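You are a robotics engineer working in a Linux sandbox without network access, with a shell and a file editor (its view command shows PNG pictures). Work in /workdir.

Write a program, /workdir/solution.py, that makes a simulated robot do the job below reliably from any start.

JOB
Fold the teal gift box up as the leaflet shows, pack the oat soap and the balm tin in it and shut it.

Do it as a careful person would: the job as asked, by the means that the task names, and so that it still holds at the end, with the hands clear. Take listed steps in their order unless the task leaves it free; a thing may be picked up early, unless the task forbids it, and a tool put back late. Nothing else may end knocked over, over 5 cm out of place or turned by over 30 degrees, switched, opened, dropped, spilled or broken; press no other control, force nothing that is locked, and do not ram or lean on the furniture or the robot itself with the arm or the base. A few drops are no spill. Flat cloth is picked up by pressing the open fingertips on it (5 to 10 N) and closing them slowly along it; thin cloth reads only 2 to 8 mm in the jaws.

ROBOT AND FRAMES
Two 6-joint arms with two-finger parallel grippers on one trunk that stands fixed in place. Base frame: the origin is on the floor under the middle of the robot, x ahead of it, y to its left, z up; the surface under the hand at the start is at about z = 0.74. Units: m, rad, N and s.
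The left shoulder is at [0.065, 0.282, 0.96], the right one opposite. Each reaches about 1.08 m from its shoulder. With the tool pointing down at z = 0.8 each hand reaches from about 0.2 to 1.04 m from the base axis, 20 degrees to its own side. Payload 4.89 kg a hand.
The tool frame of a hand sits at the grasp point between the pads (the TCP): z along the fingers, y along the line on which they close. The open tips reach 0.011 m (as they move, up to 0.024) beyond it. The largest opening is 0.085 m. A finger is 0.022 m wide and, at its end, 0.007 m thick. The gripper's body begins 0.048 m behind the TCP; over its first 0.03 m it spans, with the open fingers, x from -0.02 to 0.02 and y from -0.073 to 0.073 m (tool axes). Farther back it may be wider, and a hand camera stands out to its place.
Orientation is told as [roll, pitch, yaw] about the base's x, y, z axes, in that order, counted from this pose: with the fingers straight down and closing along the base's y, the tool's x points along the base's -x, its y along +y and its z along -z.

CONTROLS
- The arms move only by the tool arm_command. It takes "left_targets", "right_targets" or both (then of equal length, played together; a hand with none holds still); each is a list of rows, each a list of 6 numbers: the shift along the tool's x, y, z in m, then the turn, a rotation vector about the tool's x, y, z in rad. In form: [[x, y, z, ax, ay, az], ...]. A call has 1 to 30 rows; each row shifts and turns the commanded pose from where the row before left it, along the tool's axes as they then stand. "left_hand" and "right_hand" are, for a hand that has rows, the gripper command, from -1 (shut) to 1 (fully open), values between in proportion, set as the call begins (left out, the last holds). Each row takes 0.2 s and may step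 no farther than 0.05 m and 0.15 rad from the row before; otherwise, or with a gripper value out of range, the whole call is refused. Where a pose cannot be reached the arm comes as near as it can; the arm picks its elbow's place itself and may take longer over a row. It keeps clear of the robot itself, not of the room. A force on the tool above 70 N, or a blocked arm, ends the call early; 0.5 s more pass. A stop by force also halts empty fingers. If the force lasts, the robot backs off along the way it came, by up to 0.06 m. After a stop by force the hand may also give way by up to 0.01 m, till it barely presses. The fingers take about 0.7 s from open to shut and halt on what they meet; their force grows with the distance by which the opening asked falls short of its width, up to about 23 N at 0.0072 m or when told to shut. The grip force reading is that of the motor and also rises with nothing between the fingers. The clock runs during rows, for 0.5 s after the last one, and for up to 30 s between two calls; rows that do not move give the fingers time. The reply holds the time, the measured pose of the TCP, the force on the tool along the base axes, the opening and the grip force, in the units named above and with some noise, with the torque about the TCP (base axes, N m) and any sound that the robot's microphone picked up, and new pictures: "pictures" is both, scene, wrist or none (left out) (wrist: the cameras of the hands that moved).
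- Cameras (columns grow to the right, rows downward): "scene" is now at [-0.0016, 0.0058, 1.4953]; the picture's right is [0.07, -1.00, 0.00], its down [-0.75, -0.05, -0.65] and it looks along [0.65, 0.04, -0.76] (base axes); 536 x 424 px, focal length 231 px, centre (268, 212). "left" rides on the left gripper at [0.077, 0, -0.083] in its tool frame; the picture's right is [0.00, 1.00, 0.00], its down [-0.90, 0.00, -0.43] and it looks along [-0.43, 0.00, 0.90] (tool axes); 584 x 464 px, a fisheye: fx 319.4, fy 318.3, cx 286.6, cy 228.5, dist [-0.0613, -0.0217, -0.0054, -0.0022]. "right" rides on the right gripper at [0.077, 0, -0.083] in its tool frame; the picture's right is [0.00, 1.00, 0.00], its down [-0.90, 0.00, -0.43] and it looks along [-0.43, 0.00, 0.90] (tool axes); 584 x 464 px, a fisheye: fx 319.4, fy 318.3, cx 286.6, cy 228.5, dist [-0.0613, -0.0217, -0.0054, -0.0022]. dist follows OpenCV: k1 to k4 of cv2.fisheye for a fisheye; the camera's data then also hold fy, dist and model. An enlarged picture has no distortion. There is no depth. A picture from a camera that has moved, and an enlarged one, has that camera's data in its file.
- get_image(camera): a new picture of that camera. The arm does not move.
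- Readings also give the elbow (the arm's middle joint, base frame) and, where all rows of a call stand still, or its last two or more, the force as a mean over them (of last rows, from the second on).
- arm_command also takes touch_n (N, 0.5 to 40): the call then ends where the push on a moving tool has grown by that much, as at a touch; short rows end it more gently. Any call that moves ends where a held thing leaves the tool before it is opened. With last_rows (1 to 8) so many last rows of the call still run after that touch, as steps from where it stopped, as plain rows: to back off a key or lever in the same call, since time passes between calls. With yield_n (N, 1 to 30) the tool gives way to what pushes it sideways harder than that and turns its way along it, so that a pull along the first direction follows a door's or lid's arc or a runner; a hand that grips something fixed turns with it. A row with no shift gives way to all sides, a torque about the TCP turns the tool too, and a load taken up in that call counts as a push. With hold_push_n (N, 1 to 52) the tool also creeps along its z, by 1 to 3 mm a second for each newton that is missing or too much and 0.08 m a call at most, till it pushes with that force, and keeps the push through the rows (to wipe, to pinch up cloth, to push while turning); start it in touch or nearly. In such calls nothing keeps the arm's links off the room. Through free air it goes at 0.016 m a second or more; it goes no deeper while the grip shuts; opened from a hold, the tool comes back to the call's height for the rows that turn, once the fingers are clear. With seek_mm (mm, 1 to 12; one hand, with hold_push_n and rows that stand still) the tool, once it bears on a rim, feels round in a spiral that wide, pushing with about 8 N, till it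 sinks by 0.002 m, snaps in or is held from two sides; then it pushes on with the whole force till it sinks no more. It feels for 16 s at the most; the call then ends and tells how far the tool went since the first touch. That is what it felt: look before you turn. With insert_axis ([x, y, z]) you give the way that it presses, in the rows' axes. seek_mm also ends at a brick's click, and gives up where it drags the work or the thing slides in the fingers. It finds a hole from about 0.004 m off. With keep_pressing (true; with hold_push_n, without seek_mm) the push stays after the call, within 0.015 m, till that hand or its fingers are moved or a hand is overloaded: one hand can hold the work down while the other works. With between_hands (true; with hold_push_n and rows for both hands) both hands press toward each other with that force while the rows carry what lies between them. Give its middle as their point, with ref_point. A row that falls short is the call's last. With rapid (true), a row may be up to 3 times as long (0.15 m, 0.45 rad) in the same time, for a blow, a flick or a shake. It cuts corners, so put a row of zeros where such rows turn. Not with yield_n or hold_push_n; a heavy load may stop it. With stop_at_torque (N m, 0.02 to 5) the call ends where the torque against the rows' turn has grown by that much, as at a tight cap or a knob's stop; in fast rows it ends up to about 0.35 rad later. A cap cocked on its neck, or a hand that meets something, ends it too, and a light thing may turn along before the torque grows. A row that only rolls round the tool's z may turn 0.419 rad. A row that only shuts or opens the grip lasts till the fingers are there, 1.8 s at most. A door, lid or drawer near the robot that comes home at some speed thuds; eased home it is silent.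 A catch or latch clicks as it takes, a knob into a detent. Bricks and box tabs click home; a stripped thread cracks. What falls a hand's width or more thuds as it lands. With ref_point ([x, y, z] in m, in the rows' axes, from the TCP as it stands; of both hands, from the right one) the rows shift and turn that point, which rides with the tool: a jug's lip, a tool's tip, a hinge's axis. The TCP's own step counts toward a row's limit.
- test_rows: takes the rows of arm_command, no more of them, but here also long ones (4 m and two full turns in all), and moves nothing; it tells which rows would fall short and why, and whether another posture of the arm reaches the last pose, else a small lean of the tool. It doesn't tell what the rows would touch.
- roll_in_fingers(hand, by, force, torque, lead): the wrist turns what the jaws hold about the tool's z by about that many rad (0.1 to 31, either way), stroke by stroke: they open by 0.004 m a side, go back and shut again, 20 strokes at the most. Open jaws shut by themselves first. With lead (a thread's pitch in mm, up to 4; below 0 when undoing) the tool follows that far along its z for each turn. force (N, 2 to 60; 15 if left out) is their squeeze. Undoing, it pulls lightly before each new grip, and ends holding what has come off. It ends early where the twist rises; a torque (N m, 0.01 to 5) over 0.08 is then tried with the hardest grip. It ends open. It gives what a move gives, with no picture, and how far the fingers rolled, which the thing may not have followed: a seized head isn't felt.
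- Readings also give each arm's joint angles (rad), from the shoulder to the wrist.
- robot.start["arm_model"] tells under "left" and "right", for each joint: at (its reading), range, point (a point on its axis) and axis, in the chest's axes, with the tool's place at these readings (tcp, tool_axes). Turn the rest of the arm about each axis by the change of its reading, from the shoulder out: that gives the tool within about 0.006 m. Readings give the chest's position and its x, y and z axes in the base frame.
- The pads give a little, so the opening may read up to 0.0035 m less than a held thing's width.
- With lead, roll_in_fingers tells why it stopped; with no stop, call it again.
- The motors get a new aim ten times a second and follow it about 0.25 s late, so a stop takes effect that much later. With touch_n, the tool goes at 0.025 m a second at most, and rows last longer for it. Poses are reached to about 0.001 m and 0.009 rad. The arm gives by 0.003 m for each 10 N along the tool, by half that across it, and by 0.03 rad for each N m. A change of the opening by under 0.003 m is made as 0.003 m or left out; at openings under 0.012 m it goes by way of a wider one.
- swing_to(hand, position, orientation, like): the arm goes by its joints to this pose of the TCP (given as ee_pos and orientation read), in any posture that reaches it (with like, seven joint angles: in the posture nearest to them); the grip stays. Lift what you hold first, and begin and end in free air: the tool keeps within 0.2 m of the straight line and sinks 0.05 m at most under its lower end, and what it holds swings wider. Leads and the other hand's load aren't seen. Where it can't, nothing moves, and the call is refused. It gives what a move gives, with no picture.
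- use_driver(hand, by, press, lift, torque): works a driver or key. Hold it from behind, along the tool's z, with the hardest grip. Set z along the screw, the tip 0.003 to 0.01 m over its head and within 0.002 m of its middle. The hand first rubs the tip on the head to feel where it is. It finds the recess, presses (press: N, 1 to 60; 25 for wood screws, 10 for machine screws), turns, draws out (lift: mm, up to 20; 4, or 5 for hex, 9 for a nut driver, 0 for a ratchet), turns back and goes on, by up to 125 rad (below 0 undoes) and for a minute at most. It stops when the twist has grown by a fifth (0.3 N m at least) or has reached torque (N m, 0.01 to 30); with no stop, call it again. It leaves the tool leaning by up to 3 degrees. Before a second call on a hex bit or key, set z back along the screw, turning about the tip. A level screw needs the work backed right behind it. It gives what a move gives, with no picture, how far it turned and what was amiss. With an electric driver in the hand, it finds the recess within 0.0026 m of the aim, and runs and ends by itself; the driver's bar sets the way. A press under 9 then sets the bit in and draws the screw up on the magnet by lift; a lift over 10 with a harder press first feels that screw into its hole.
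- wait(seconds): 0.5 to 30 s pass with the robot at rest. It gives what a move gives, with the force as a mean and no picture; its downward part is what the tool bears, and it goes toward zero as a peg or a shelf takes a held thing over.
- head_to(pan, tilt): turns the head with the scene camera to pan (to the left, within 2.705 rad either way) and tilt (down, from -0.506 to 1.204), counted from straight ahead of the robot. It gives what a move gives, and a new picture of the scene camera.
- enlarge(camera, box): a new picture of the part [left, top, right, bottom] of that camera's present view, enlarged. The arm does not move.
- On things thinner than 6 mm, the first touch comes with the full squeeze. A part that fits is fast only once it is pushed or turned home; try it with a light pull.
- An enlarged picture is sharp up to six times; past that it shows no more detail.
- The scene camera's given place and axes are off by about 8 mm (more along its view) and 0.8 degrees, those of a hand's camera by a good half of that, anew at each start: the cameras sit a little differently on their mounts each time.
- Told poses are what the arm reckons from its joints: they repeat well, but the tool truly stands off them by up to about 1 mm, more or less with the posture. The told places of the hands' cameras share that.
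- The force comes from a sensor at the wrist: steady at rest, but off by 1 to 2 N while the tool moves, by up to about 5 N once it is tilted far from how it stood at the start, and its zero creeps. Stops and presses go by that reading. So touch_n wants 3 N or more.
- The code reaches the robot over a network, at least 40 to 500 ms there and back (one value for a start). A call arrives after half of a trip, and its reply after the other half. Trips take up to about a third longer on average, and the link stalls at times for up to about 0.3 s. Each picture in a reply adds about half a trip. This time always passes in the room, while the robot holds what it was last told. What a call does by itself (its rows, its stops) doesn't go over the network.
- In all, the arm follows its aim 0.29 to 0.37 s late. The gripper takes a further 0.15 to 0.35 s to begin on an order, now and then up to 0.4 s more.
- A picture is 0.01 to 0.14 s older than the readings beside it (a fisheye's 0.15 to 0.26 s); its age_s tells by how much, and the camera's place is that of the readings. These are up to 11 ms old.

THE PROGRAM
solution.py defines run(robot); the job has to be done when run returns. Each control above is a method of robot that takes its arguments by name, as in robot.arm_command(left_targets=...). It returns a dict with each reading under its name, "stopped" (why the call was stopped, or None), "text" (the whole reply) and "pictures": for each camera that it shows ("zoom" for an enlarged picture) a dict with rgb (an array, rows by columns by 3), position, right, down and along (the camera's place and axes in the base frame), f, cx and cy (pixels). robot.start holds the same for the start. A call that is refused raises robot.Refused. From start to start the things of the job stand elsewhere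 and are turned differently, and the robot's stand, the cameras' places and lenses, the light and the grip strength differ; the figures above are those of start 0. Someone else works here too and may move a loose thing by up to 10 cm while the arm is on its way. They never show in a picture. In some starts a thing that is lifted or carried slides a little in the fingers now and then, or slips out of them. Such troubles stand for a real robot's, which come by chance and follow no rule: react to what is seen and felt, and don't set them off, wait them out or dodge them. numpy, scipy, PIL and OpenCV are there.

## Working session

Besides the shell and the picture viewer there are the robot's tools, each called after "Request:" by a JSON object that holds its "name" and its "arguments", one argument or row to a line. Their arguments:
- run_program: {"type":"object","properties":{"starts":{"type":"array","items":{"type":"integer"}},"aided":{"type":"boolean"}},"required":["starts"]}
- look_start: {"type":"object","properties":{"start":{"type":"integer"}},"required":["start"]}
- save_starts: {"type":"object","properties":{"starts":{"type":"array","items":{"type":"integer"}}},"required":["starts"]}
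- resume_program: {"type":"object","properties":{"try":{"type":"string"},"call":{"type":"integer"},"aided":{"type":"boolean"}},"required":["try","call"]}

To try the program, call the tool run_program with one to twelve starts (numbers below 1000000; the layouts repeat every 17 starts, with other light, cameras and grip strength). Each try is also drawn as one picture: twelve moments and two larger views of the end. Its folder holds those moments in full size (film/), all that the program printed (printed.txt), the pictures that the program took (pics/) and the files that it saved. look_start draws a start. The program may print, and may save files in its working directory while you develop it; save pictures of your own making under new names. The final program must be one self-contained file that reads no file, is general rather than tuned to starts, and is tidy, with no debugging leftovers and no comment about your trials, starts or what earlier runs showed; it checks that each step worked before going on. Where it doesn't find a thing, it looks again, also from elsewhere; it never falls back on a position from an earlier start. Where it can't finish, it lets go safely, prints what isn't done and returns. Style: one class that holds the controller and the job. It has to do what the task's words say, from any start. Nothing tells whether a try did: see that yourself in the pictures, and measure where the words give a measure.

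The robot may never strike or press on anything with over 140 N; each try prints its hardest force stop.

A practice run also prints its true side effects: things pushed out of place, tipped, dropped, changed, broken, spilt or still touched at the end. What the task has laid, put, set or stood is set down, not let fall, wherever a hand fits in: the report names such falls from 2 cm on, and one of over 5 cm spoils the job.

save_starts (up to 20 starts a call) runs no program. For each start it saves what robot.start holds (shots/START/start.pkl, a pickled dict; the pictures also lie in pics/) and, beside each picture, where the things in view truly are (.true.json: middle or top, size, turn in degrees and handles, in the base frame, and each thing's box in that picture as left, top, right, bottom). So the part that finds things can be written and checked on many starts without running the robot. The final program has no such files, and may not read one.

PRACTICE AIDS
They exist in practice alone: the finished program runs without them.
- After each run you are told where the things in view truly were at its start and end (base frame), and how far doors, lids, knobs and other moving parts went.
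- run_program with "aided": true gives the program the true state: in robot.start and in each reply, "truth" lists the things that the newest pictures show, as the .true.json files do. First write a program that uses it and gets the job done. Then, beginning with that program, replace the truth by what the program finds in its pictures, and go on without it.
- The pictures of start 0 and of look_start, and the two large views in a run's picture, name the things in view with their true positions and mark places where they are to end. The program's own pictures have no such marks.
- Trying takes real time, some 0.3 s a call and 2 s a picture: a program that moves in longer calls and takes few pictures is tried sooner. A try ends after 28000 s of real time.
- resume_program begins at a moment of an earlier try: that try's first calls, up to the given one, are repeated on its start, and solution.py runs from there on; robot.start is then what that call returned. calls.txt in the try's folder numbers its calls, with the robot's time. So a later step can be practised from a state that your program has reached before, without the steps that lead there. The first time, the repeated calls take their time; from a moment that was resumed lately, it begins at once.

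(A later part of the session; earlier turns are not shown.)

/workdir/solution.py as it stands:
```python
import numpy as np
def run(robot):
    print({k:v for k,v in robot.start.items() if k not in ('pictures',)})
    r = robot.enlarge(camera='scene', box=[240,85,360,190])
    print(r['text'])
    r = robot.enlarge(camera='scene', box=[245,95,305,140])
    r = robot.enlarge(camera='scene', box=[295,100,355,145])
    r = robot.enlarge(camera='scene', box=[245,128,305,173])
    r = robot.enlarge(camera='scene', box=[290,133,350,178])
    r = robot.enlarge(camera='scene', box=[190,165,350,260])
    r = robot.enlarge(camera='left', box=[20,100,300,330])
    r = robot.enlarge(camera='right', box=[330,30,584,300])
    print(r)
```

View /workdir/pics/leaf.png

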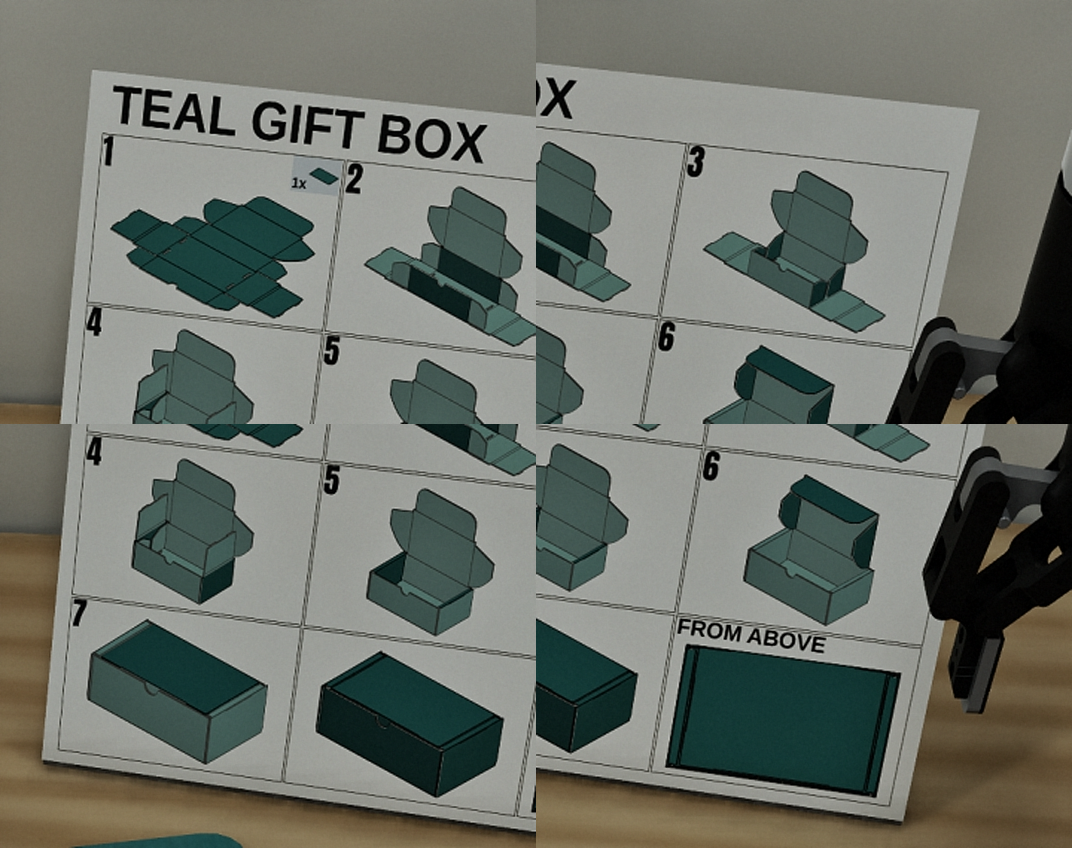

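View /workdir/pics/all.png

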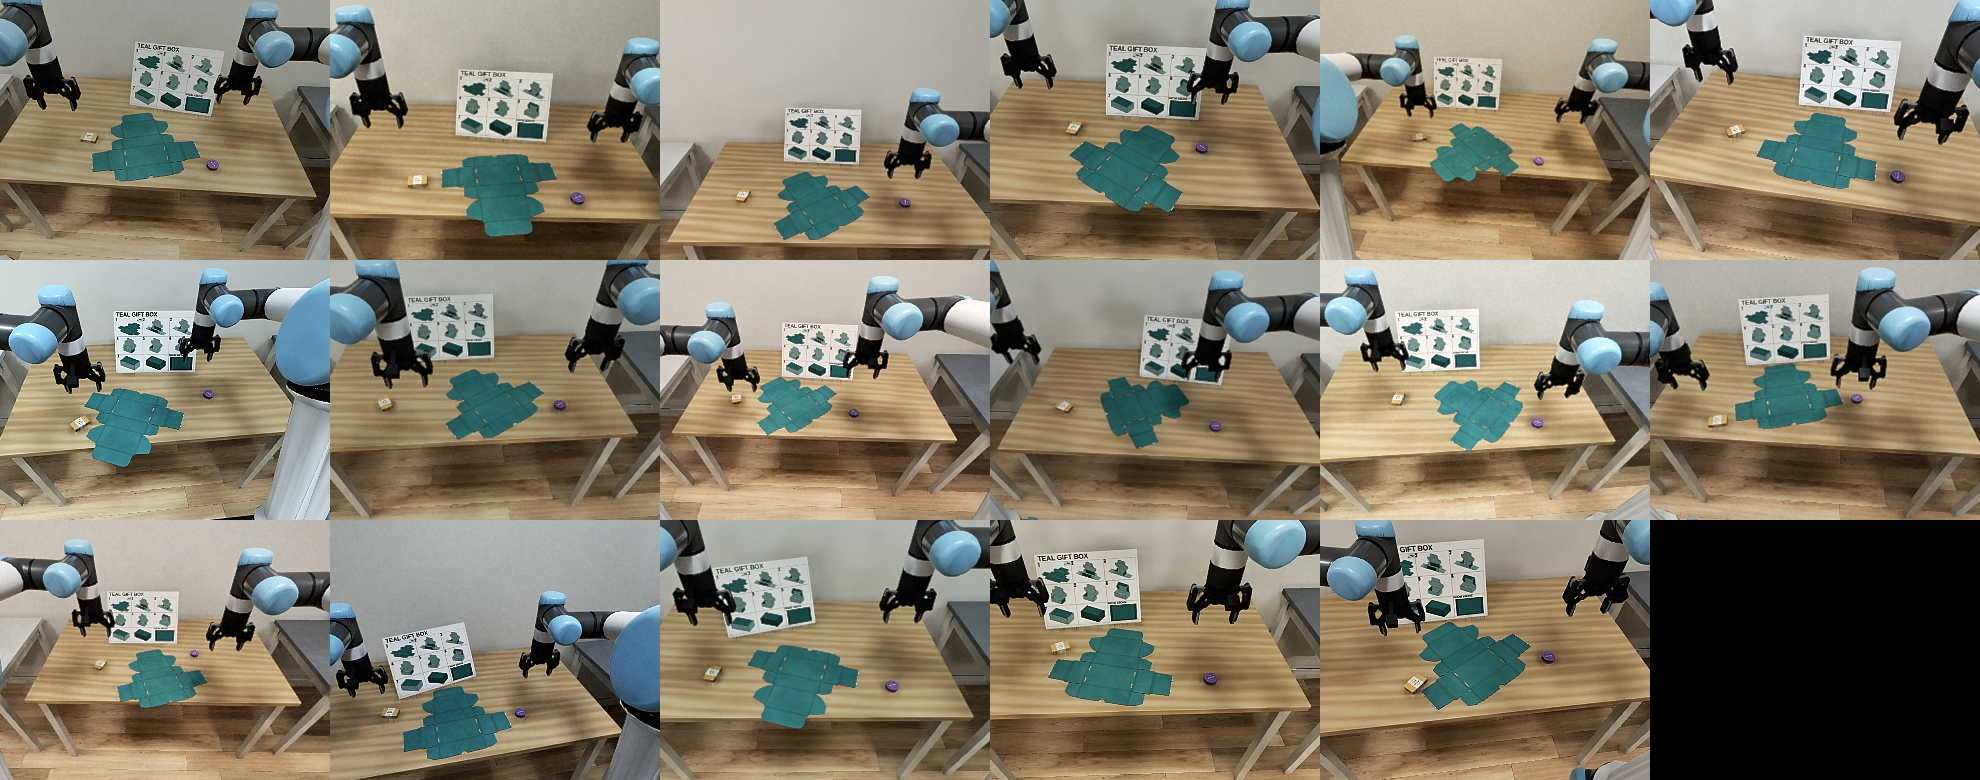

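```bash
cd /workdir; python3 - <<'EOF'
import json,pickle,numpy as np, collections
acc=collections.defaultdict(lambda: collections.defaultdict(list))
for s in range(17):
    d={}
    for c in ('scene','left','right'):
        for t in json.load(open(f'/workdir/shots/{s}/pics/000_{c}.true.json'))['things']:
            d[t['name']]=t
    b=d['teal gift box']; c=np.array(b['centre'])
    # yaw from pivots
    if 'teal gift box left inner wall' in d and 'teal gift box right inner wall' in d:
        v=np.array(d['teal gift box right inner wall']['centre'])-d['teal gift box left inner wall']['centre']
        a=np.arctan2(v[1],v[0])
    else: a=np.radians(b['yaw'])
    R=np.array([[np.cos(a),-np.sin(a),0],[np.sin(a),np.cos(a),0],[0,0,1]])
    print(s,np.degrees(a).round(2),b['yaw'],[n for n in d if not n.startswith('teal')])
    for n,t in d.items():
        if n.startswith('teal'):
            for k in ('centre','pivot','top'):
                if k in t: acc[n][k].append(R.T@(np.array(t[k])-c)*1000)
            if 'handles' in t: acc[n]['h'].append(R.T@(np.array(t['handles'][0])-c)*1000)
            if 'axis' in t: acc[n]['axis'].append(R.T@np.array(t['axis']))
for n in sorted(acc):
    print(n[13:],{k:np.mean(v,0).round(1).tolist() for k,v in acc[n].items()},len(acc[n]['centre']))
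EOF
```

```text
0 -76.14 -76.0 ['oat soap', 'balm tin']
1 96.52 97.0 ['oat soap', 'balm tin']
2 -58.0 -58.0 ['oat soap', 'balm tin']
3 -122.51 -122.0 ['oat soap', 'balm tin']
4 45.52 46.0 ['oat soap', 'balm tin']
5 -95.92 -96.0 ['oat soap', 'balm tin']
6 67.0 67.0 ['oat soap', 'balm tin']
7 -58.15 -58.0 ['oat soap', 'balm tin']
8 -48.0 -48.0 ['oat soap', 'balm tin']
9 -157.0 -157.0 ['oat soap', 'balm tin']
10 -39.67 -40.0 ['oat soap', 'balm tin']
11 -73.99 -74.0 ['oat soap', 'balm tin']
12 -73.85 -74.0 ['oat soap', 'balm tin']
13 -85.57 -86.0 ['oat soap', 'balm tin']
14 74.18 74.0 ['oat soap', 'balm tin']
15 -102.82 -103.0 ['oat soap', 'balm tin']
16 -57.0 -57.0 ['oat soap', 'balm tin']
 {'centre': [0.0, 0.0, 0.0]} 17
 back wall {'centre': [-0.2, 85.8, 0.0], 'pivot': [-0.4, 54.1, 0.0], 'axis': [1.0, 0.0, 0.0]} 9
 front wall {'centre': [0.2, -85.1, 0.0], 'pivot': [0.1, -54.1, 0.0], 'axis': [-1.0, -0.0, 0.0]} 11
 inside {'top': [-0.0, 4.0, 2.0]} 0
 left back ear {'centre': [-113.5, 84.1, 0.0], 'pivot': [-89.9, 86.3, 0.0], 'h': [-131.8, 80.2, 0.0], 'axis': [-0.0, 1.0, 0.0]} 12
 left front ear {'centre': [-113.5, -84.1, 0.0], 'pivot': [-89.7, -86.3, 0.0], 'h': [-131.7, -80.4, 0.0], 'axis': [-0.0, 1.0, 0.0]} 17
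 left inner wall {'centre': [-194.0, 0.2, 0.0], 'pivot': [-163.0, 0.0, 0.0], 'h': [-217.2, -0.1, 0.0], 'axis': [-0.0, 1.0, 0.0]} 15
 left lid wing {'centre': [-105.2, 169.6, 0.0], 'pivot': [-81.9, 167.7, 0.0], 'h': [-128.0, 180.0, 0.0], 'axis': [-0.0, 1.0, 0.0]} 11
 left outer wall {'centre': [-124.9, 0.1, 0.0], 'pivot': [-93.3, 0.1, 0.0], 'axis': [-0.0, 1.0, 0.0]} 14
 left wall top {'centre': [-159.6, -0.0, 0.0], 'pivot': [-156.3, 0.0, 0.0], 'axis': [-0.0, 1.0, 0.0]} 15
 lid {'centre': [-0.3, 169.3, 0.0], 'pivot': [-0.3, 117.1, 0.0], 'axis': [1.0, -0.0, 0.0]} 8
 right back ear {'centre': [113.7, 84.4, 0.0], 'pivot': [89.8, 86.4, 0.0], 'h': [131.9, 80.4, 0.0], 'axis': [0.0, -1.0, 0.0]} 13
 right front ear {'centre': [113.7, -83.9, 0.0], 'pivot': [90.0, -86.2, 0.0], 'h': [132.1, -80.0, 0.0], 'axis': [0.0, -1.0, 0.0]} 12
 right inner wall {'centre': [194.2, 0.2, 0.0], 'pivot': [163.1, 0.1, 0.0], 'h': [217.5, 0.3, 0.0], 'axis': [0.0, -1.0, 0.0]} 14
 right lid wing {'centre': [104.9, 169.8, 0.0], 'pivot': [81.8, 167.7, 0.0], 'h': [127.9, 180.4, 0.0], 'axis': [0.0, -1.0, 0.0]} 7
 right outer wall {'centre': [125.0, -0.0, 0.0], 'pivot': [93.4, -0.0, 0.0], 'axis': [0.0, -1.0, 0.0]} 16
 right wall top {'centre': [160.0, 0.2, 0.0], 'pivot': [156.3, 0.2, 0.0], 'axis': [0.0, -1.0, 0.0]} 17
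 tuck flap {'centre': [-0.3, 249.6, 0.0], 'pivot': [-0.4, 221.5, 0.0], 'h': [-0.2, 270.0, 0.0], 'axis': [1.0, -0.0, 0.0]} 7
```

```bash
mkdir -p /workdir/dev; cd /workdir/dev; cat > lib.py <<'EOF'
import numpy as np, cv2
from scipy.spatial.transform import Rotation as Rot
np.set_printoptions(precision=1, suppress=True, linewidth=200)
DOWN = np.diag([-1.0, 1.0, -1.0])
def rz(d): return Rot.from_euler('z', d, degrees=True).as_matrix()
def ry(d): return Rot.from_euler('y', d, degrees=True).as_matrix()
def rx(d): return Rot.from_euler('x', d, degrees=True).as_matrix()
def V(*a): return np.array(a, float)

class Dev:
    """positions in mm; box frame: X right, Y toward lid, Z up from the table"""
    def __init__(s, robot):
        s.robot = robot; s.r = robot.start; s.n = 0; s.truth = {}
        s.note(robot.start)
        s.cmd = {h: s.meas(h) for h in ('left', 'right')}
        s.O = V(0, 0, 740); s.B = np.eye(3)
    def note(s, r):
        if 'left_ee_pos' in r: s.r = r
        if r.get('truth'):
            s.seen = [t['name'] for t in r['truth']]
            for t in r['truth']: s.truth[t['name']] = t
        return r
    def call(s, name, **k):
        s.n += 1
        return s.note(getattr(s.robot, name)(**k))
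    def meas(s, h):
        return np.array(s.r[h + '_ee_pos']) * 1000, Rot.from_euler('xyz', s.r[h + '_orientation']).as_matrix() @ DOWN
    def force(s, h): return s.B.T @ np.array(s.r[h + '_contact_force'])
    def frame_truth(s):
        b = s.truth['teal gift box']
        s.O = V(b['centre'][0] * 1000, b['centre'][1] * 1000, 740); s.B = rz(b['yaw'])
    def W(s, p, R): return s.O + s.B @ np.array(p, float), s.B @ R
    def loc(s, h):
        p, R = s.meas(h); return s.B.T @ (p - s.O)
    def angles(s):
        ab = lambda n: ''.join(w[0] for w in n[14:].split()).upper() if len(n[14:].split()) > 1 else n[14:]
        b = s.truth['teal gift box']
        return ' '.join(f"{ab(n)}={s.truth[n]['now']:.0f}" for n in sorted(s.seen) if 'now' in s.truth[n]) + f" | box {s.B.T @ (np.array(b['centre'])*1000 - s.O)} yaw {b['yaw']} tilt {b['tilt']}"
    def log(s, tag, ang=False):
        print(f"[{s.n}] {tag}: L{s.loc('left')} F{s.force('left')} w{s.r['left_grip_width']*1000:.1f} | R{s.loc('right')} F{s.force('right')} w{s.r['right_grip_width']*1000:.1f}", s.r.get('stopped') or '', s.r.get('sound') or s.r.get('heard') or '')
        if ang: print('      ', s.angles())
    def go(s, left=None, right=None, step=40, turn=0.13, grip={}, **k):
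        """left/right: lists of world poses (p, R)"""
        paths = {h: p for h, p in (('left', left), ('right', right)) if p is not None}
        paths = {h: ([p] if isinstance(p, tuple) else list(p)) for h, p in paths.items()}
        n = max(len(p) for p in paths.values())
        for p in paths.values(): p += [p[-1]] * (n - len(p))
        cur = dict(s.cmd); seq = {h: [] for h in paths}
        for i in range(n):
            m = 1
            for h in paths:
                p, R = paths[h][i]
                m = max(m, int(np.ceil(np.linalg.norm(p - cur[h][0]) / step - 1e-6)), int(np.ceil(Rot.from_matrix(cur[h][1].T @ R).magnitude() / turn - 1e-6)))
            for h in paths:
                p, R = paths[h][i]; p0, R0 = cur[h]; w = Rot.from_matrix(R0.T @ R).as_rotvec()
                seq[h] += [(p0 + (p - p0) * j / m, R0 @ Rot.from_rotvec(w * j / m).as_matrix()) for j in range(1, m + 1)]
                cur[h] = (p, R)
        N = len(next(iter(seq.values())))
        pics = k.pop('pictures', None)
        for a in range(0, N, 30):
            args = dict(k)
            for h in paths:
                rows = []; p0, R0 = s.cmd[h]
                for p, R in seq[h][a:a + 30]:
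                    rows.append([*(R0.T @ (p - p0) / 1000).tolist(), *Rot.from_matrix(R0.T @ R).as_rotvec().tolist()]); p0, R0 = p, R
                args[h + '_targets'] = rows; s.cmd[h] = (p0, R0)
                if h in grip: args[h + '_hand'] = float(np.clip(grip[h] / 42.5 - 1, -1, 1))
            if pics and a + 30 >= N: args['pictures'] = pics
            r = s.call('arm_command', **args)
            if r['stopped']:
                for h in paths: s.cmd[h] = s.meas(h)
                break
        return r
    def zoom(s, p=(0, 30, 40), half=50):
        c = s.robot.start['pictures'].get('scene') if not hasattr(s, 'scene') else s.scene
        d = (s.O + s.B @ np.array(p, float)) / 1000 - c['position']
        u = c['cx'] + c['f'] * d @ c['right'] / (d @ c['along']); v = c['cy'] + c['f'] * d @ c['down'] / (d @ c['along'])
        return s.call('enlarge', camera='scene', box=[int(u - half), int(v - half * .79), int(u + half), int(v + half * .79)])
EOF
cat > mk.sh <<'EOF'
#!/bin/bash
cat /workdir/dev/lib.py /workdir/dev/$1 > /workdir/solution.py
EOF
chmod +x mk.sh
cat > e1.py <<'EOF'
def run(robot):
    d = Dev(robot); d.frame_truth()
    T0 = rz(90) @ DOWN   # camera toward box front
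    look = T0 @ ry(25.5)
    print('cam along', look @ V(-.43,0,.9))
    def campose(x,y,z):
        return d.W(V(x,y,z) - look @ V(77,0,-83), look)
    d.go(left=(V(550,450,1050),DOWN))
    for (x,y,z) in [(0,0,330),(120,0,230),(-120,0,230),(0,150,230)]:
        d.go(right=campose(x,y,z))
        r=d.go(right=[d.cmd['right']]*2,pictures='wrist'); d.log('look'); print(d.cmd['right'][0]-d.meas('right')[0])
    print(r['text'])
    # look at the left gripper with the scene camera
    d.go(right=(V(600,-300,1050),DOWN))
    r=d.go(left=(V(400,50,1150),DOWN@ry(-40)),grip={'left':0},pictures='both')
    d.O=V(400,50,1150); d.zoom((0,0,20),70)
    r=d.go(left=[d.cmd['left']]*4,grip={'left':85}); d.zoom((0,0,20),70)
EOF
./mk.sh e1.py
```

```text
(no output)
```

Request:
{"name": "run_program", "arguments": {
  "starts": [13],
  "aided": true
}}

```text
start 13: the program ran to its end; ended at 27 s after 14 calls; force stops 0; side effects: none; picture: runs/003_start13/film.png
truly, at the start (base frame, m): teal gift box middle [0.625, -0.059, 0.741], turned -86.0 degrees; oat soap middle [0.769, 0.23, 0.749], turned -104.0 degrees; teal gift box inside top [0.629, -0.059, 0.743], turned -86.0 degrees; balm tin middle [0.658, -0.347, 0.749], turned -82.0 degrees; teal gift box left inner wall middle [0.61, 0.134, 0.741], turned to 0.0 degrees (shut 90.0, open 0.0); teal gift box right inner wall middle [0.64, -0.253, 0.741], turned to 0.0 degrees (shut 90.0, open 0.0); teal gift box left wall top middle [0.612, 0.1, 0.741], turned to 0.0 degrees (shut 90.0, open 0.0); teal gift box right wall top middle [0.637, -0.219, 0.741], turned to 0.0 degrees (shut 90.0, open 0.0); teal gift box left outer wall middle [0.615, 0.065, 0.741], turned to -0.0 degrees (shut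 90.0, open 0.0); teal gift box left back ear middle [0.7, 0.061, 0.741], turned to 0.0 degrees (shut 90.0, open 0.0); teal gift box right outer wall middle [0.634, -0.184, 0.741], turned to -0.0 degrees (shut 90.0, open 0.0); teal gift box right front ear middle [0.55, -0.179, 0.741], turned to -0.0 degrees (shut 90.0, open 0.0); teal gift box left front ear middle [0.532, 0.048, 0.741], turned to -0.0 degrees (shut 90.0, open 0.0); teal gift box right back ear middle [0.717, -0.166, 0.741], turned to 0.0 degrees (shut 90.0, open 0.0); teal gift box left lid wing middle [0.786, 0.059, 0.741], turned to 0.0 degrees (shut 90.0, open 0.0); teal gift box right lid wing middle [0.802, -0.151, 0.741], turned to 0.0 degrees (shut 90.0, open 0.0)
truly, at the end (base frame, m): teal gift box middle [0.625, -0.059, 0.741], turned -86.0 degrees; oat soap middle [0.769, 0.23, 0.749], turned -104.0 degrees; teal gift box inside top [0.629, -0.059, 0.743], turned -86.0 degrees; balm tin middle [0.658, -0.347, 0.749], turned -82.0 degrees; teal gift box right front ear middle [0.55, -0.179, 0.741], turned to -0.0 degrees (shut 90.0, open 0.0); teal gift box right inner wall middle [0.64, -0.253, 0.741], turned to 0.0 degrees (shut 90.0, open 0.0); teal gift box right wall top middle [0.637, -0.219, 0.741], turned to 0.0 degrees (shut 90.0, open 0.0); teal gift box right outer wall middle [0.634, -0.184, 0.741], turned to -0.0 degrees (shut 90.0, open 0.0); teal gift box right back ear middle [0.717, -0.166, 0.741], turned to 0.0 degrees (shut 90.0, open 0.0); teal gift box front wall middle [0.54, -0.066, 0.741], turned to 0.0 degrees (shut 90.0, open 0.0); teal gift box back wall middle [0.71, -0.053, 0.741], turned to -0.0 degrees (shut 90.0, open 0.0); teal gift box right lid wing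 middle [0.802, -0.151, 0.741], turned to 0.0 degrees (shut 90.0, open 0.0); teal gift box left front ear middle [0.532, 0.048, 0.741], turned to -0.0 degrees (shut 90.0, open 0.0); teal gift box lid middle [0.794, -0.046, 0.741], turned to -0.0 degrees (shut 90.0, open 0.0)
truly, parts that move: teal gift box left inner wall turns from 90 (shut) to 0 (open) degrees: 0 at the start, 0 to 0 on the way, 0 at the end; teal gift box right inner wall turns from 90 (shut) to 0 (open) degrees: 0 at the start, 0 to 0 on the way, 0 at the end; teal gift box left wall top turns from 90 (shut) to 0 (open) degrees: 0 at the start, 0 to 0 on the way, 0 at the end; teal gift box right wall top turns from 90 (shut) to 0 (open) degrees: 0 at the start, 0 to 0 on the way, 0 at the end; teal gift box left outer wall turns from 90 (shut) to 0 (open) degrees: -0 at the start, -0 to -0 on the way, -0 at the end; teal gift box left back ear turns from 90 (shut) to 0 (open) degrees: 0 at the start, 0 to 0 on the way, 0 at the end; teal gift box right outer wall turns from 90 (shut) to 0 (open) degrees: -0 at the start, -0 to -0 on the way, -0 at the end; teal gift box right front ear turns from 90 (shut) to 0 (open) degrees: -0 at the start, -0 to -0 on the way, -0 at the end
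cam along [ 0.  0. -1.]
[3] look: L[-513.4  -39.4  310.1] F[0.1 0.1 0.5] w85.1 | R[  0.   33.1 221.6] F[ 0.7 -0.  -0.1] w85.1  
[0.7 0.1 0.3]
[5] look: L[-513.5  -39.4  310.1] F[-0.4  0.3  0.2] w85.1 | R[119.4  33.5 121.6] F[-0.2  0.3  0.1] w85.1  
[ 0.4 -0.6  0.3]
[7] look: L[-512.9  -39.1  310.2] F[0.2 0.3 0.2] w85.1 | R[-120.    33.2  122.2] F[ 0.6 -0.1  0.1] w85.1  
[ 0.6  0.1 -0.3]
[9] look: L[-513.3  -39.8  309.9] F[ 0.2 -0.2  0. ] w85.1 | R[-35.1 137.  121.1] F[-0.3  0.4 -0.3] w85.1  
[ 49.1 -31.8   0.8]
clock: 15.9
left_ee_pos: [0.5495, 0.4503, 1.0499]
left_orientation: [0.0, 0.0, 0.0]
left_contact_force: [-0.2, -0.2, 0.0]
left_mean force: [-0.3, 0.04, -0.1]
left_torque: [0.02, -0.04, 0.01]
left_grip_width: 0.0851
left_gripper_force: 0.0
left_joint angles: [-0.339, -0.021, 0.0, 1.833, 1.81, 1.571, -0.339]
left_elbow: [0.0539, 0.4101, 1.385]
right_ee_pos: [0.7592, -0.0144, 0.8611]
right_orientation: [0.003, 0.44, 0.07]
right_contact_force: [0.4, 0.3, -0.3]
right_mean force: [0.38, 0.41, -0.21]
right_torque: [-0.05, 0.09, 0.01]
right_grip_width: 0.0851
right_gripper_force: 0.0
right_joint angles: [0.325, 1.344, 0.0, 0.059, 0.977, 1.459, 0.232]
right_elbow: [0.45, -0.2811, 1.056]
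right joints allow a turn about the tool's z of: [2.793, -3.142]
chest position: [-0.0001, 0.0, 0.96]
chest axes: [[1.0, 0.0, 0.0], [0.0, 1.0, 0.0], [0.0, 0.0, 1.0]]
head pan, tilt: [-0.204, 0.654]
```

```bash
cd /workdir/dev; ls ../runs/003_start13/pics; cat > vis.py <<'EOF'
import numpy as np, cv2, json
from PIL import Image
def load(path):
    c=json.load(open(path.replace('.png','.json'))); c['rgb']=np.array(Image.open(path).convert('RGB'))
    for k in ('position','right','down','along'): c[k]=np.array(c[k])
    return c
def project(c,P):
    d=np.asarray(P,float)/1000-c['position']
    x,y,z=d@c['right'],d@c['down'],d@c['along']
    if c.get('model')=='fisheye':
        r=np.hypot(x,y)+1e-12; t=np.arctan2(r,z); k=c['dist']
        td=t*(1+k[0]*t**2+k[1]*t**4+k[2]*t**6+k[3]*t**8)
        return c['cx']+c['f']*td*x/r, c['cy']+c['fy']*td*y/r
    return c['cx']+c['f']*x/z, c['cy']+c['f']*y/z
def ortho(c,O,yaw,x0,x1,y0,y1,res,z=3):
    X,Y=np.meshgrid(np.arange(x0,x1,res),np.arange(y1,y0,-res))
    a=np.radians(yaw)
    P=np.stack([O[0]+X*np.cos(a)-Y*np.sin(a),O[1]+X*np.sin(a)+Y*np.cos(a),0*X+740+z],-1)
    u,v=project(c,P)
    return cv2.remap(c['rgb'],u.astype('f4'),v.astype('f4'),cv2.INTER_CUBIC)
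def sheet(paths,out,cols=3,scale=1):
    ims=[Image.open(p).convert('RGB') for p in paths]
    ims=[i.resize((int(i.width*scale),int(i.height*scale)),Image.LANCZOS) for i in ims]
    w=max(i.width for i in ims);h=max(i.height for i in ims)
    from PIL import ImageDraw
    W=Image.new('RGB',(w*min(cols,len(ims)),h*((len(ims)+cols-1)//cols)))
    for k,im in enumerate(ims):
        ImageDraw.Draw(im).text((3,3),paths[k].split('/')[-1],fill=(255,0,0))
        W.paste(im,((k%cols)*w,(k//cols)*h))
    W.save(out)
EOF
cat > sh.py <<'EOF'
import sys,glob
from vis import *
# usage: sh.py run cols scale patterns...
run=sorted(glob.glob('/workdir/runs/*'))[-1] if sys.argv[1]=='last' else glob.glob(f'/workdir/runs/{sys.argv[1]}*')[0]
ps=[]
for p in sys.argv[4:]: ps+=sorted(glob.glob(f'{run}/pics/{p}.png'))
sheet(ps,'/workdir/pics/s.png',int(sys.argv[2]),float(sys.argv[3]))
print(run,len(ps))
EOF
python3 - <<'EOF'
import glob
from vis import *
ps=sorted(glob.glob('../runs/003_start13/pics/*right.png'))
print(ps)
c=load(ps[1]); im=ortho(c,(625,-59),-85.6,-240,240,-130,290,0.4)
for x in range(-240,240,20):
    cv2.line(im,(int((x+240)/.4),0),(int((x+240)/.4),8),(255,0,0)); cv2.putText(im,str(x),(int((x+240)/.4)-10,20),0,.35,(255,0,0))
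for y in range(-120,290,20):
    cv2.line(im,(0,int((290-y)/.4)),(8,int((290-y)/.4)),(255,0,0)); cv2.putText(im,str(y),(10,int((290-y)/.4)+4),0,.35,(255,0,0))
Image.fromarray(im).save('../pics/o.png')
EOF
python3 sh.py last 3 1 '*zoom' '00[35]_right'
```

```text
000_left.json
000_left.png
000_right.json
000_right.png
000_scene.json
000_scene.png
003_right.json
003_right.png
006_right.json
006_right.png
009_right.json
009_right.png
011_right.json
011_right.png
014_left.json
014_left.png
014_scene.json
014_scene.png
015_zoom.json
015_zoom.png
017_zoom.json
017_zoom.png
['../runs/003_start13/pics/000_right.png', '../runs/003_start13/pics/003_right.png', '../runs/003_start13/pics/006_right.png', '../runs/003_start13/pics/009_right.png', '../runs/003_start13/pics/011_right.png']
/workdir/runs/003_start13 3
```

View /workdir/pics/o.png

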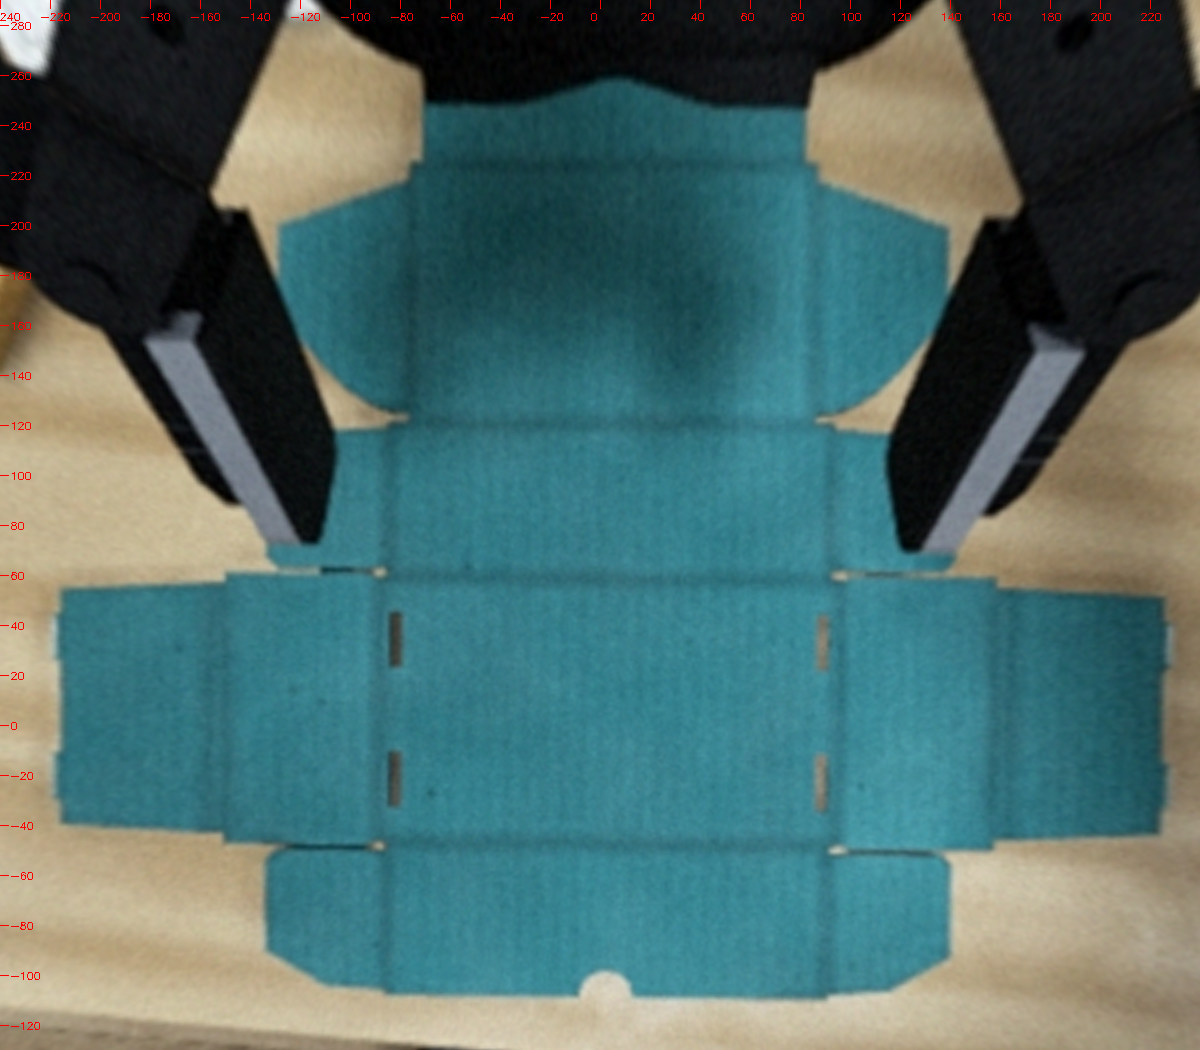

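View /workdir/pics/s.png

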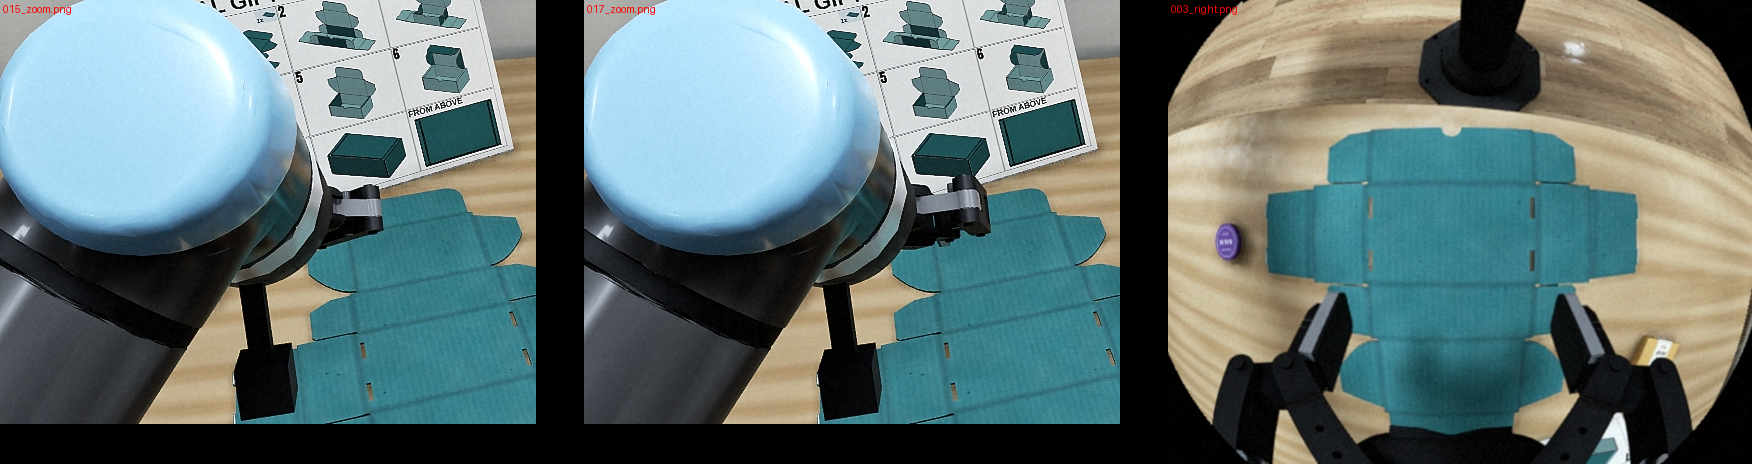

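```bash
cd /workdir/dev; cat >> lib.py <<'EOF'
    def tip(s, p, R, ext=24):
        return s.W(np.array(p, float) - R[:, 2] * ext, R)
    def see(s, tag='', **k):
        s.call('get_image', camera='scene'); s.log(tag, True)
T0 = rz(90) @ DOWN
EOF
cat > e2.py <<'EOF'
def run(robot):
    d = Dev(robot); d.frame_truth()
    RL = ry(-30) @ T0
    d.go(left=d.tip((-110,30,100),RL), right=d.tip((50,-140,60),T0), grip={'left':0,'right':0})
    d.go(left=d.tip((-70,30,15),RL), right=d.tip((50,-140,12),T0))
    r=d.go(right=d.tip((50,-140,-10),T0), touch_n=4, step=2); d.log('table'); print(r['text'])
    z=d.loc('right')[2]
    d.cmd['right']=d.meas('right')
    d.go(left=d.tip((-70,30,-10),RL), touch_n=8, step=2); d.log('press')
    d.go(right=d.tip((50,-140,1),T0)); d.log('up')
    d.go(right=d.tip((50,-120,1),T0), touch_n=3, step=1); d.log('edge')
    y=d.loc('right')[1]
    rad=-54-(y+11)
    print('rad',rad)
    for a in (5,10,20,30,45):
        d.go(right=d.tip((50,-54-11-rad*np.cos(np.radians(a)),1+rad*np.sin(np.radians(a))),T0),step=3)
        d.zoom(); d.log(f'a{a}',True)
    d.go(right=d.tip((50,-54-11-3,40),T0),step=5); d.zoom(); d.log('90',True)
    d.go(right=d.tip((50,-140,40),T0),step=10); d.zoom(); d.log('rel',True)
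    d.call('wait',seconds=10); d.zoom(); d.log('rel10',True)
EOF
./mk.sh e2.py
```

```text
(no output)
```

Request:
{"name": "run_program", "arguments": {
  "starts": [13],
  "aided": true
}}

```text
start 13: the program ran to its end; ended at 42 s after 22 calls; force stops 0; side effects: gift box is still touched; picture: runs/004_start13/film.png
truly, at the start (base frame, m): teal gift box middle [0.625, -0.059, 0.741], turned -86.0 degrees; oat soap middle [0.769, 0.23, 0.749], turned -104.0 degrees; teal gift box inside top [0.629, -0.059, 0.743], turned -86.0 degrees; balm tin middle [0.658, -0.347, 0.749], turned -82.0 degrees; teal gift box left inner wall middle [0.61, 0.134, 0.741], turned to 0.0 degrees (shut 90.0, open 0.0); teal gift box right inner wall middle [0.64, -0.253, 0.741], turned to 0.0 degrees (shut 90.0, open 0.0); teal gift box left wall top middle [0.612, 0.1, 0.741], turned to 0.0 degrees (shut 90.0, open 0.0); teal gift box right wall top middle [0.637, -0.219, 0.741], turned to 0.0 degrees (shut 90.0, open 0.0); teal gift box left outer wall middle [0.615, 0.065, 0.741], turned to -0.0 degrees (shut 90.0, open 0.0); teal gift box left back ear middle [0.7, 0.061, 0.741], turned to 0.0 degrees (shut 90.0, open 0.0); teal gift box right outer wall middle [0.634, -0.184, 0.741], turned to -0.0 degrees (shut 90.0, open 0.0); teal gift box right front ear middle [0.55, -0.179, 0.741], turned to -0.0 degrees (shut 90.0, open 0.0); teal gift box left front ear middle [0.532, 0.048, 0.741], turned to -0.0 degrees (shut 90.0, open 0.0); teal gift box right back ear middle [0.717, -0.166, 0.741], turned to 0.0 degrees (shut 90.0, open 0.0); teal gift box left lid wing middle [0.786, 0.059, 0.741], turned to 0.0 degrees (shut 90.0, open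 0.0); teal gift box right lid wing middle [0.802, -0.151, 0.741], turned to 0.0 degrees (shut 90.0, open 0.0)
truly, at the end (base frame, m): teal gift box middle [0.627, -0.059, 0.741], turned -85.0 degrees; oat soap middle [0.769, 0.23, 0.749], turned -104.0 degrees; teal gift box inside top [0.631, -0.059, 0.743], turned -85.0 degrees; balm tin middle [0.658, -0.347, 0.749], turned -82.0 degrees; teal gift box left outer wall middle [0.616, 0.065, 0.742], turned to 0.0 degrees (shut 90.0, open 0.0); teal gift box left back ear middle [0.7, 0.062, 0.742], turned to 0.0 degrees (shut 90.0, open 0.0); teal gift box left wall top middle [0.612, 0.1, 0.742], turned to -0.0 degrees (shut 90.0, open 0.0); teal gift box front wall middle [0.542, -0.067, 0.741], turned to -0.0 degrees (shut 90.0, open 0.0); teal gift box back wall middle [0.712, -0.052, 0.741], turned to -0.0 degrees (shut 90.0, open 0.0); teal gift box right front ear middle [0.553, -0.18, 0.742], turned to 0.0 degrees (shut 90.0, open 0.0); teal gift box left inner wall middle [0.609, 0.134, 0.742], turned to -0.0 degrees (shut 90.0, open 0.0); teal gift box left front ear middle [0.533, 0.047, 0.742], turned to 0.0 degrees (shut 90.0, open 0.0); teal gift box left lid wing middle [0.786, 0.061, 0.742], turned to 0.0 degrees (shut 90.0, open 0.0); teal gift box lid middle [0.795, -0.044, 0.741], turned to 0.0 degrees (shut 90.0, open 0.0); teal gift box right outer wall middle [0.638, -0.184, 0.741], turned to -0.0 degrees (shut 90.0, open 0.0); teal gift box right wall top middle [0.641, -0.218, 0.741], turned to -0.0 degrees (shut 90.0, open 0.0)
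truly, parts that move: teal gift box left inner wall turns from 90 (shut) to 0 (open) degrees: 0 at the start, 0 to 0 on the way, -0 at the end; teal gift box right inner wall turns from 90 (shut) to 0 (open) degrees: 0 at the start, 0 to 0 on the way, 0 at the end; teal gift box left wall top turns from 90 (shut) to 0 (open) degrees: 0 at the start, 0 to 0 on the way, -0 at the end; teal gift box right wall top turns from 90 (shut) to 0 (open) degrees: 0 at the start, 0 to 0 on the way, -0 at the end; teal gift box left outer wall turns from 90 (shut) to 0 (open) degrees: -0 at the start, -0 to -0 on the way, 0 at the end; teal gift box left back ear turns from 90 (shut) to 0 (open) degrees: 0 at the start, 0 to 0 on the way, 0 at the end; teal gift box right outer wall turns from 90 (shut) to 0 (open) degrees: -0 at the start, -0 to -0 on the way, -0 at the end; teal gift box right front ear turns from 90 (shut) to 0 (open) degrees: -0 at the start, -0 to -0 on the way, 0 at the end
sked; the commanded pose now lies on the row's line, as far along as the tool got
[4] press: L[-81.9  30.   25.8] F[4.1 1.8 2. ] w0.0 | R[  49.8 -140.4   24.2] F[-0.6  0.3  0.6] w0.0 stopped in row 9 (left hand): the force on the tool changed by as much as was asked; the commanded pose now lies on the row's line, as far along as the tool got 
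[5] up: L[-81.9  30.   25.8] F[4.4 2.1 2. ] w0.0 | R[  49.8 -140.5   25.4] F[-0.8  0.5  0.9] w0.0  
[6] edge: L[-82.3  30.1  26. ] F[3.6 1.9 0.4] w0.0 | R[  49.9 -126.4   24.8] F[-0.8 -0.2  0.7] w0.0 stopped in row 16 (right hand): the force on the tool changed by as much as was asked; the commanded pose now lies on the row's line, as far along as the tool got 
rad 61.38908192326022
[8] a5: L[-82.1  30.1  26.1] F[3.9 0.8 0.3] w0.0 | R[  50.2 -126.8   30.7] F[-1.  -0.   0.1] w0.0  
       BW=-0 FW=-0 LBE=0 LFE=0 LIW=-0 LLW=0 LOW=0 LWT=-0 lid=0 RFE=0 ROW=0 RWT=-0 | box [0.1 1.  1. ] yaw -85.0 tilt 0
[10] a10: L[-82.2  30.2  26.1] F[3.5 1.5 0.3] w0.0 | R[  50.2 -125.6   35.7] F[-0.3 -0.4  0.3] w0.0  
       BW=-0 FW=-0 LBE=0 LFE=0 LIW=-0 LLW=0 LOW=0 LWT=-0 lid=0 RFE=0 ROW=0 RWT=-0 | box [0.1 1.  1. ] yaw -85.0 tilt 0
[12] a20: L[-82.2  30.2  26. ] F[3.9 1.3 0.2] w0.0 | R[  50.1 -123.2   47.1] F[-0.7  0.2  0.1] w0.0  
       BW=-0 FW=0 LBE=0 LFE=0 LIW=-0 LLW=0 LOW=0 LWT=-0 lid=0 RFE=0 ROW=0 RWT=-0 | box [0.1 1.  1. ] yaw -85.0 tilt 0
[14] a30: L[-82.2  30.2  26. ] F[ 3.6  1.6 -0.1] w0.0 | R[  50.3 -119.6   56. ] F[-0.8 -0.1  0.3] w0.0  
       BW=-0 FW=0 LBE=0 LFE=0 LIW=-0 LLW=0 LOW=0 LWT=-0 lid=0 RFE=0 ROW=-0 RWT=-0 | box [0.1 1.  1. ] yaw -85.0 tilt 0
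[16] a45: L[-82.2  30.2  26. ] F[3.8 1.2 0. ] w0.0 | R[  50.8 -109.2   68.6] F[-0.7 -0.4  0.6] w0.0  
       BW=-0 FW=0 LBE=0 LFE=0 LIW=-0 LLW=0 LOW=0 LWT=-0 lid=0 RFE=0 ROW=-0 RWT=-0 | box [0.1 1.  1. ] yaw -85.0 tilt 0
[18] 90: L[-82.2  30.2  26.1] F[4.2 1.4 0.2] w0.0 | R[ 49.9 -68.8  64.2] F[-1.4 -0.9  0. ] w0.0  
       BW=-0 FW=0 LBE=0 LFE=0 LIW=-0 LLW=0 LOW=0 LWT=-0 lid=0 RFE=0 ROW=0 RWT=-0 | box [0.1 1.  2. ] yaw -85.0 tilt 0
[20] rel: L[-82.2  30.2  26.1] F[ 3.4  1.7 -0.3] w0.0 | R[  50.3 -140.8   64.6] F[-0.4  0.   0.4] w0.0  
       BW=-0 FW=-0 LBE=0 LFE=0 LIW=-0 LLW=0 LOW=0 LWT=-0 lid=0 RFE=0 ROW=0 RWT=-0 | box [0.1 2.  1. ] yaw -85.0 tilt 0
[22] rel10: L[-82.2  30.2  26. ] F[3.9 1.2 0.1] w0.0 | R[  50.4 -140.7   64.5] F[-0.2 -0.1  0.5] w0.0  
       BW=-0 FW=-0 LBE=0 LFE=0 LIW=-0 LLW=0 LOW=0 LWT=-0 lid=0 RFE=0 ROW=-0 RWT=-0 | box [0.1 2.  1. ] yaw -85.0 tilt 0
```

```bash
cd /workdir/dev; python3 - <<'EOF'
s=open('lib.py').read()
s=s.replace("""s.r.get('stopped') or '', s.r.get('sound') or s.r.get('heard') or '')""","""(s.r.get('stopped') or '')[:46], [l for l in s.r['text'].split('\\n') if 'sound' in l or 'hear' in l or 'micro' in l] or '')""")
s=s.replace("""if 'now' in s.truth[n])""","""if 'now' in s.truth[n] and abs(s.truth[n]['now'])>0.6)""")
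s=s.replace("""    def force(s, h): return s.B.T @ np.array(s.r[h + '_contact_force'])""","""    def force(s, h): return s.B.T @ (np.array(s.r.get(h + '_mean force', s.r[h + '_contact_force'])) - s.zero[h])
    def tare(s):
        s.call('wait', seconds=0.6)
        s.zero = {h: np.array(s.r.get(h + '_mean force', s.r[h + '_contact_force'])) for h in s.cmd}""")
s=s.replace("s.B = np.eye(3)\n","s.B = np.eye(3); s.zero = {'left': 0, 'right': 0}\n")
s=s.replace("""        s.O = V(b['centre'][0] * 1000, b['centre'][1] * 1000, 740); s.B = rz(b['yaw'])""","""        s.O = V(b['centre'][0] * 1000, b['centre'][1] * 1000, 740); s.B = rz(b['yaw'])
        l, r = (s.truth.get(f'teal gift box {k} inner wall') for k in ('left', 'right'))
        if l and r and abs(l['now']) + abs(r['now']) < 2:
            v = np.array(r['pivot']) - l['pivot']; s.B = rz(np.degrees(np.arctan2(v[1], v[0])))""")
open('lib.py','w').write(s)
EOF
cat > e2.py <<'EOF'
def run(robot):
    d = Dev(robot); d.frame_truth()
    RL = ry(-25) @ T0
    d.go(left=d.tip((-110,30,100),RL), right=d.tip((50,-140,60),T0), grip={'left':0,'right':0})
    d.go(left=d.tip((-50,0,10),RL), right=d.tip((50,-132,12),T0)); d.tare()
    d.go(left=d.tip((-50,0,0),RL), right=d.tip((50,-132,0.7),T0), step=3); d.log('press')
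    for y in (-127,-126,-125,-124):
        d.go(right=[d.tip((50,y,.7),T0)]*3, step=3); d.log('edge')
        if d.force('right')[1]<-3: break
    rad=-54-(y+11)
    print('rad',rad)
    for a in (3,6,10,20,30,45):
        d.go(right=[d.tip((50,-54-11-rad*np.cos(np.radians(a)),.7+rad*np.sin(np.radians(a))),T0)]*3,step=3)
        d.zoom(); d.log(f'a{a}',True)
    d.go(right=d.tip((50,-54-11-3,40),T0),step=5); d.zoom(); d.log('90',True)
    d.go(right=d.tip((50,-140,40),T0),step=10); d.zoom(); d.log('rel',True)
    d.call('wait',seconds=10); d.zoom(); d.log('rel10',True)
EOF
./mk.sh e2.py
```

```text
(no output)
```

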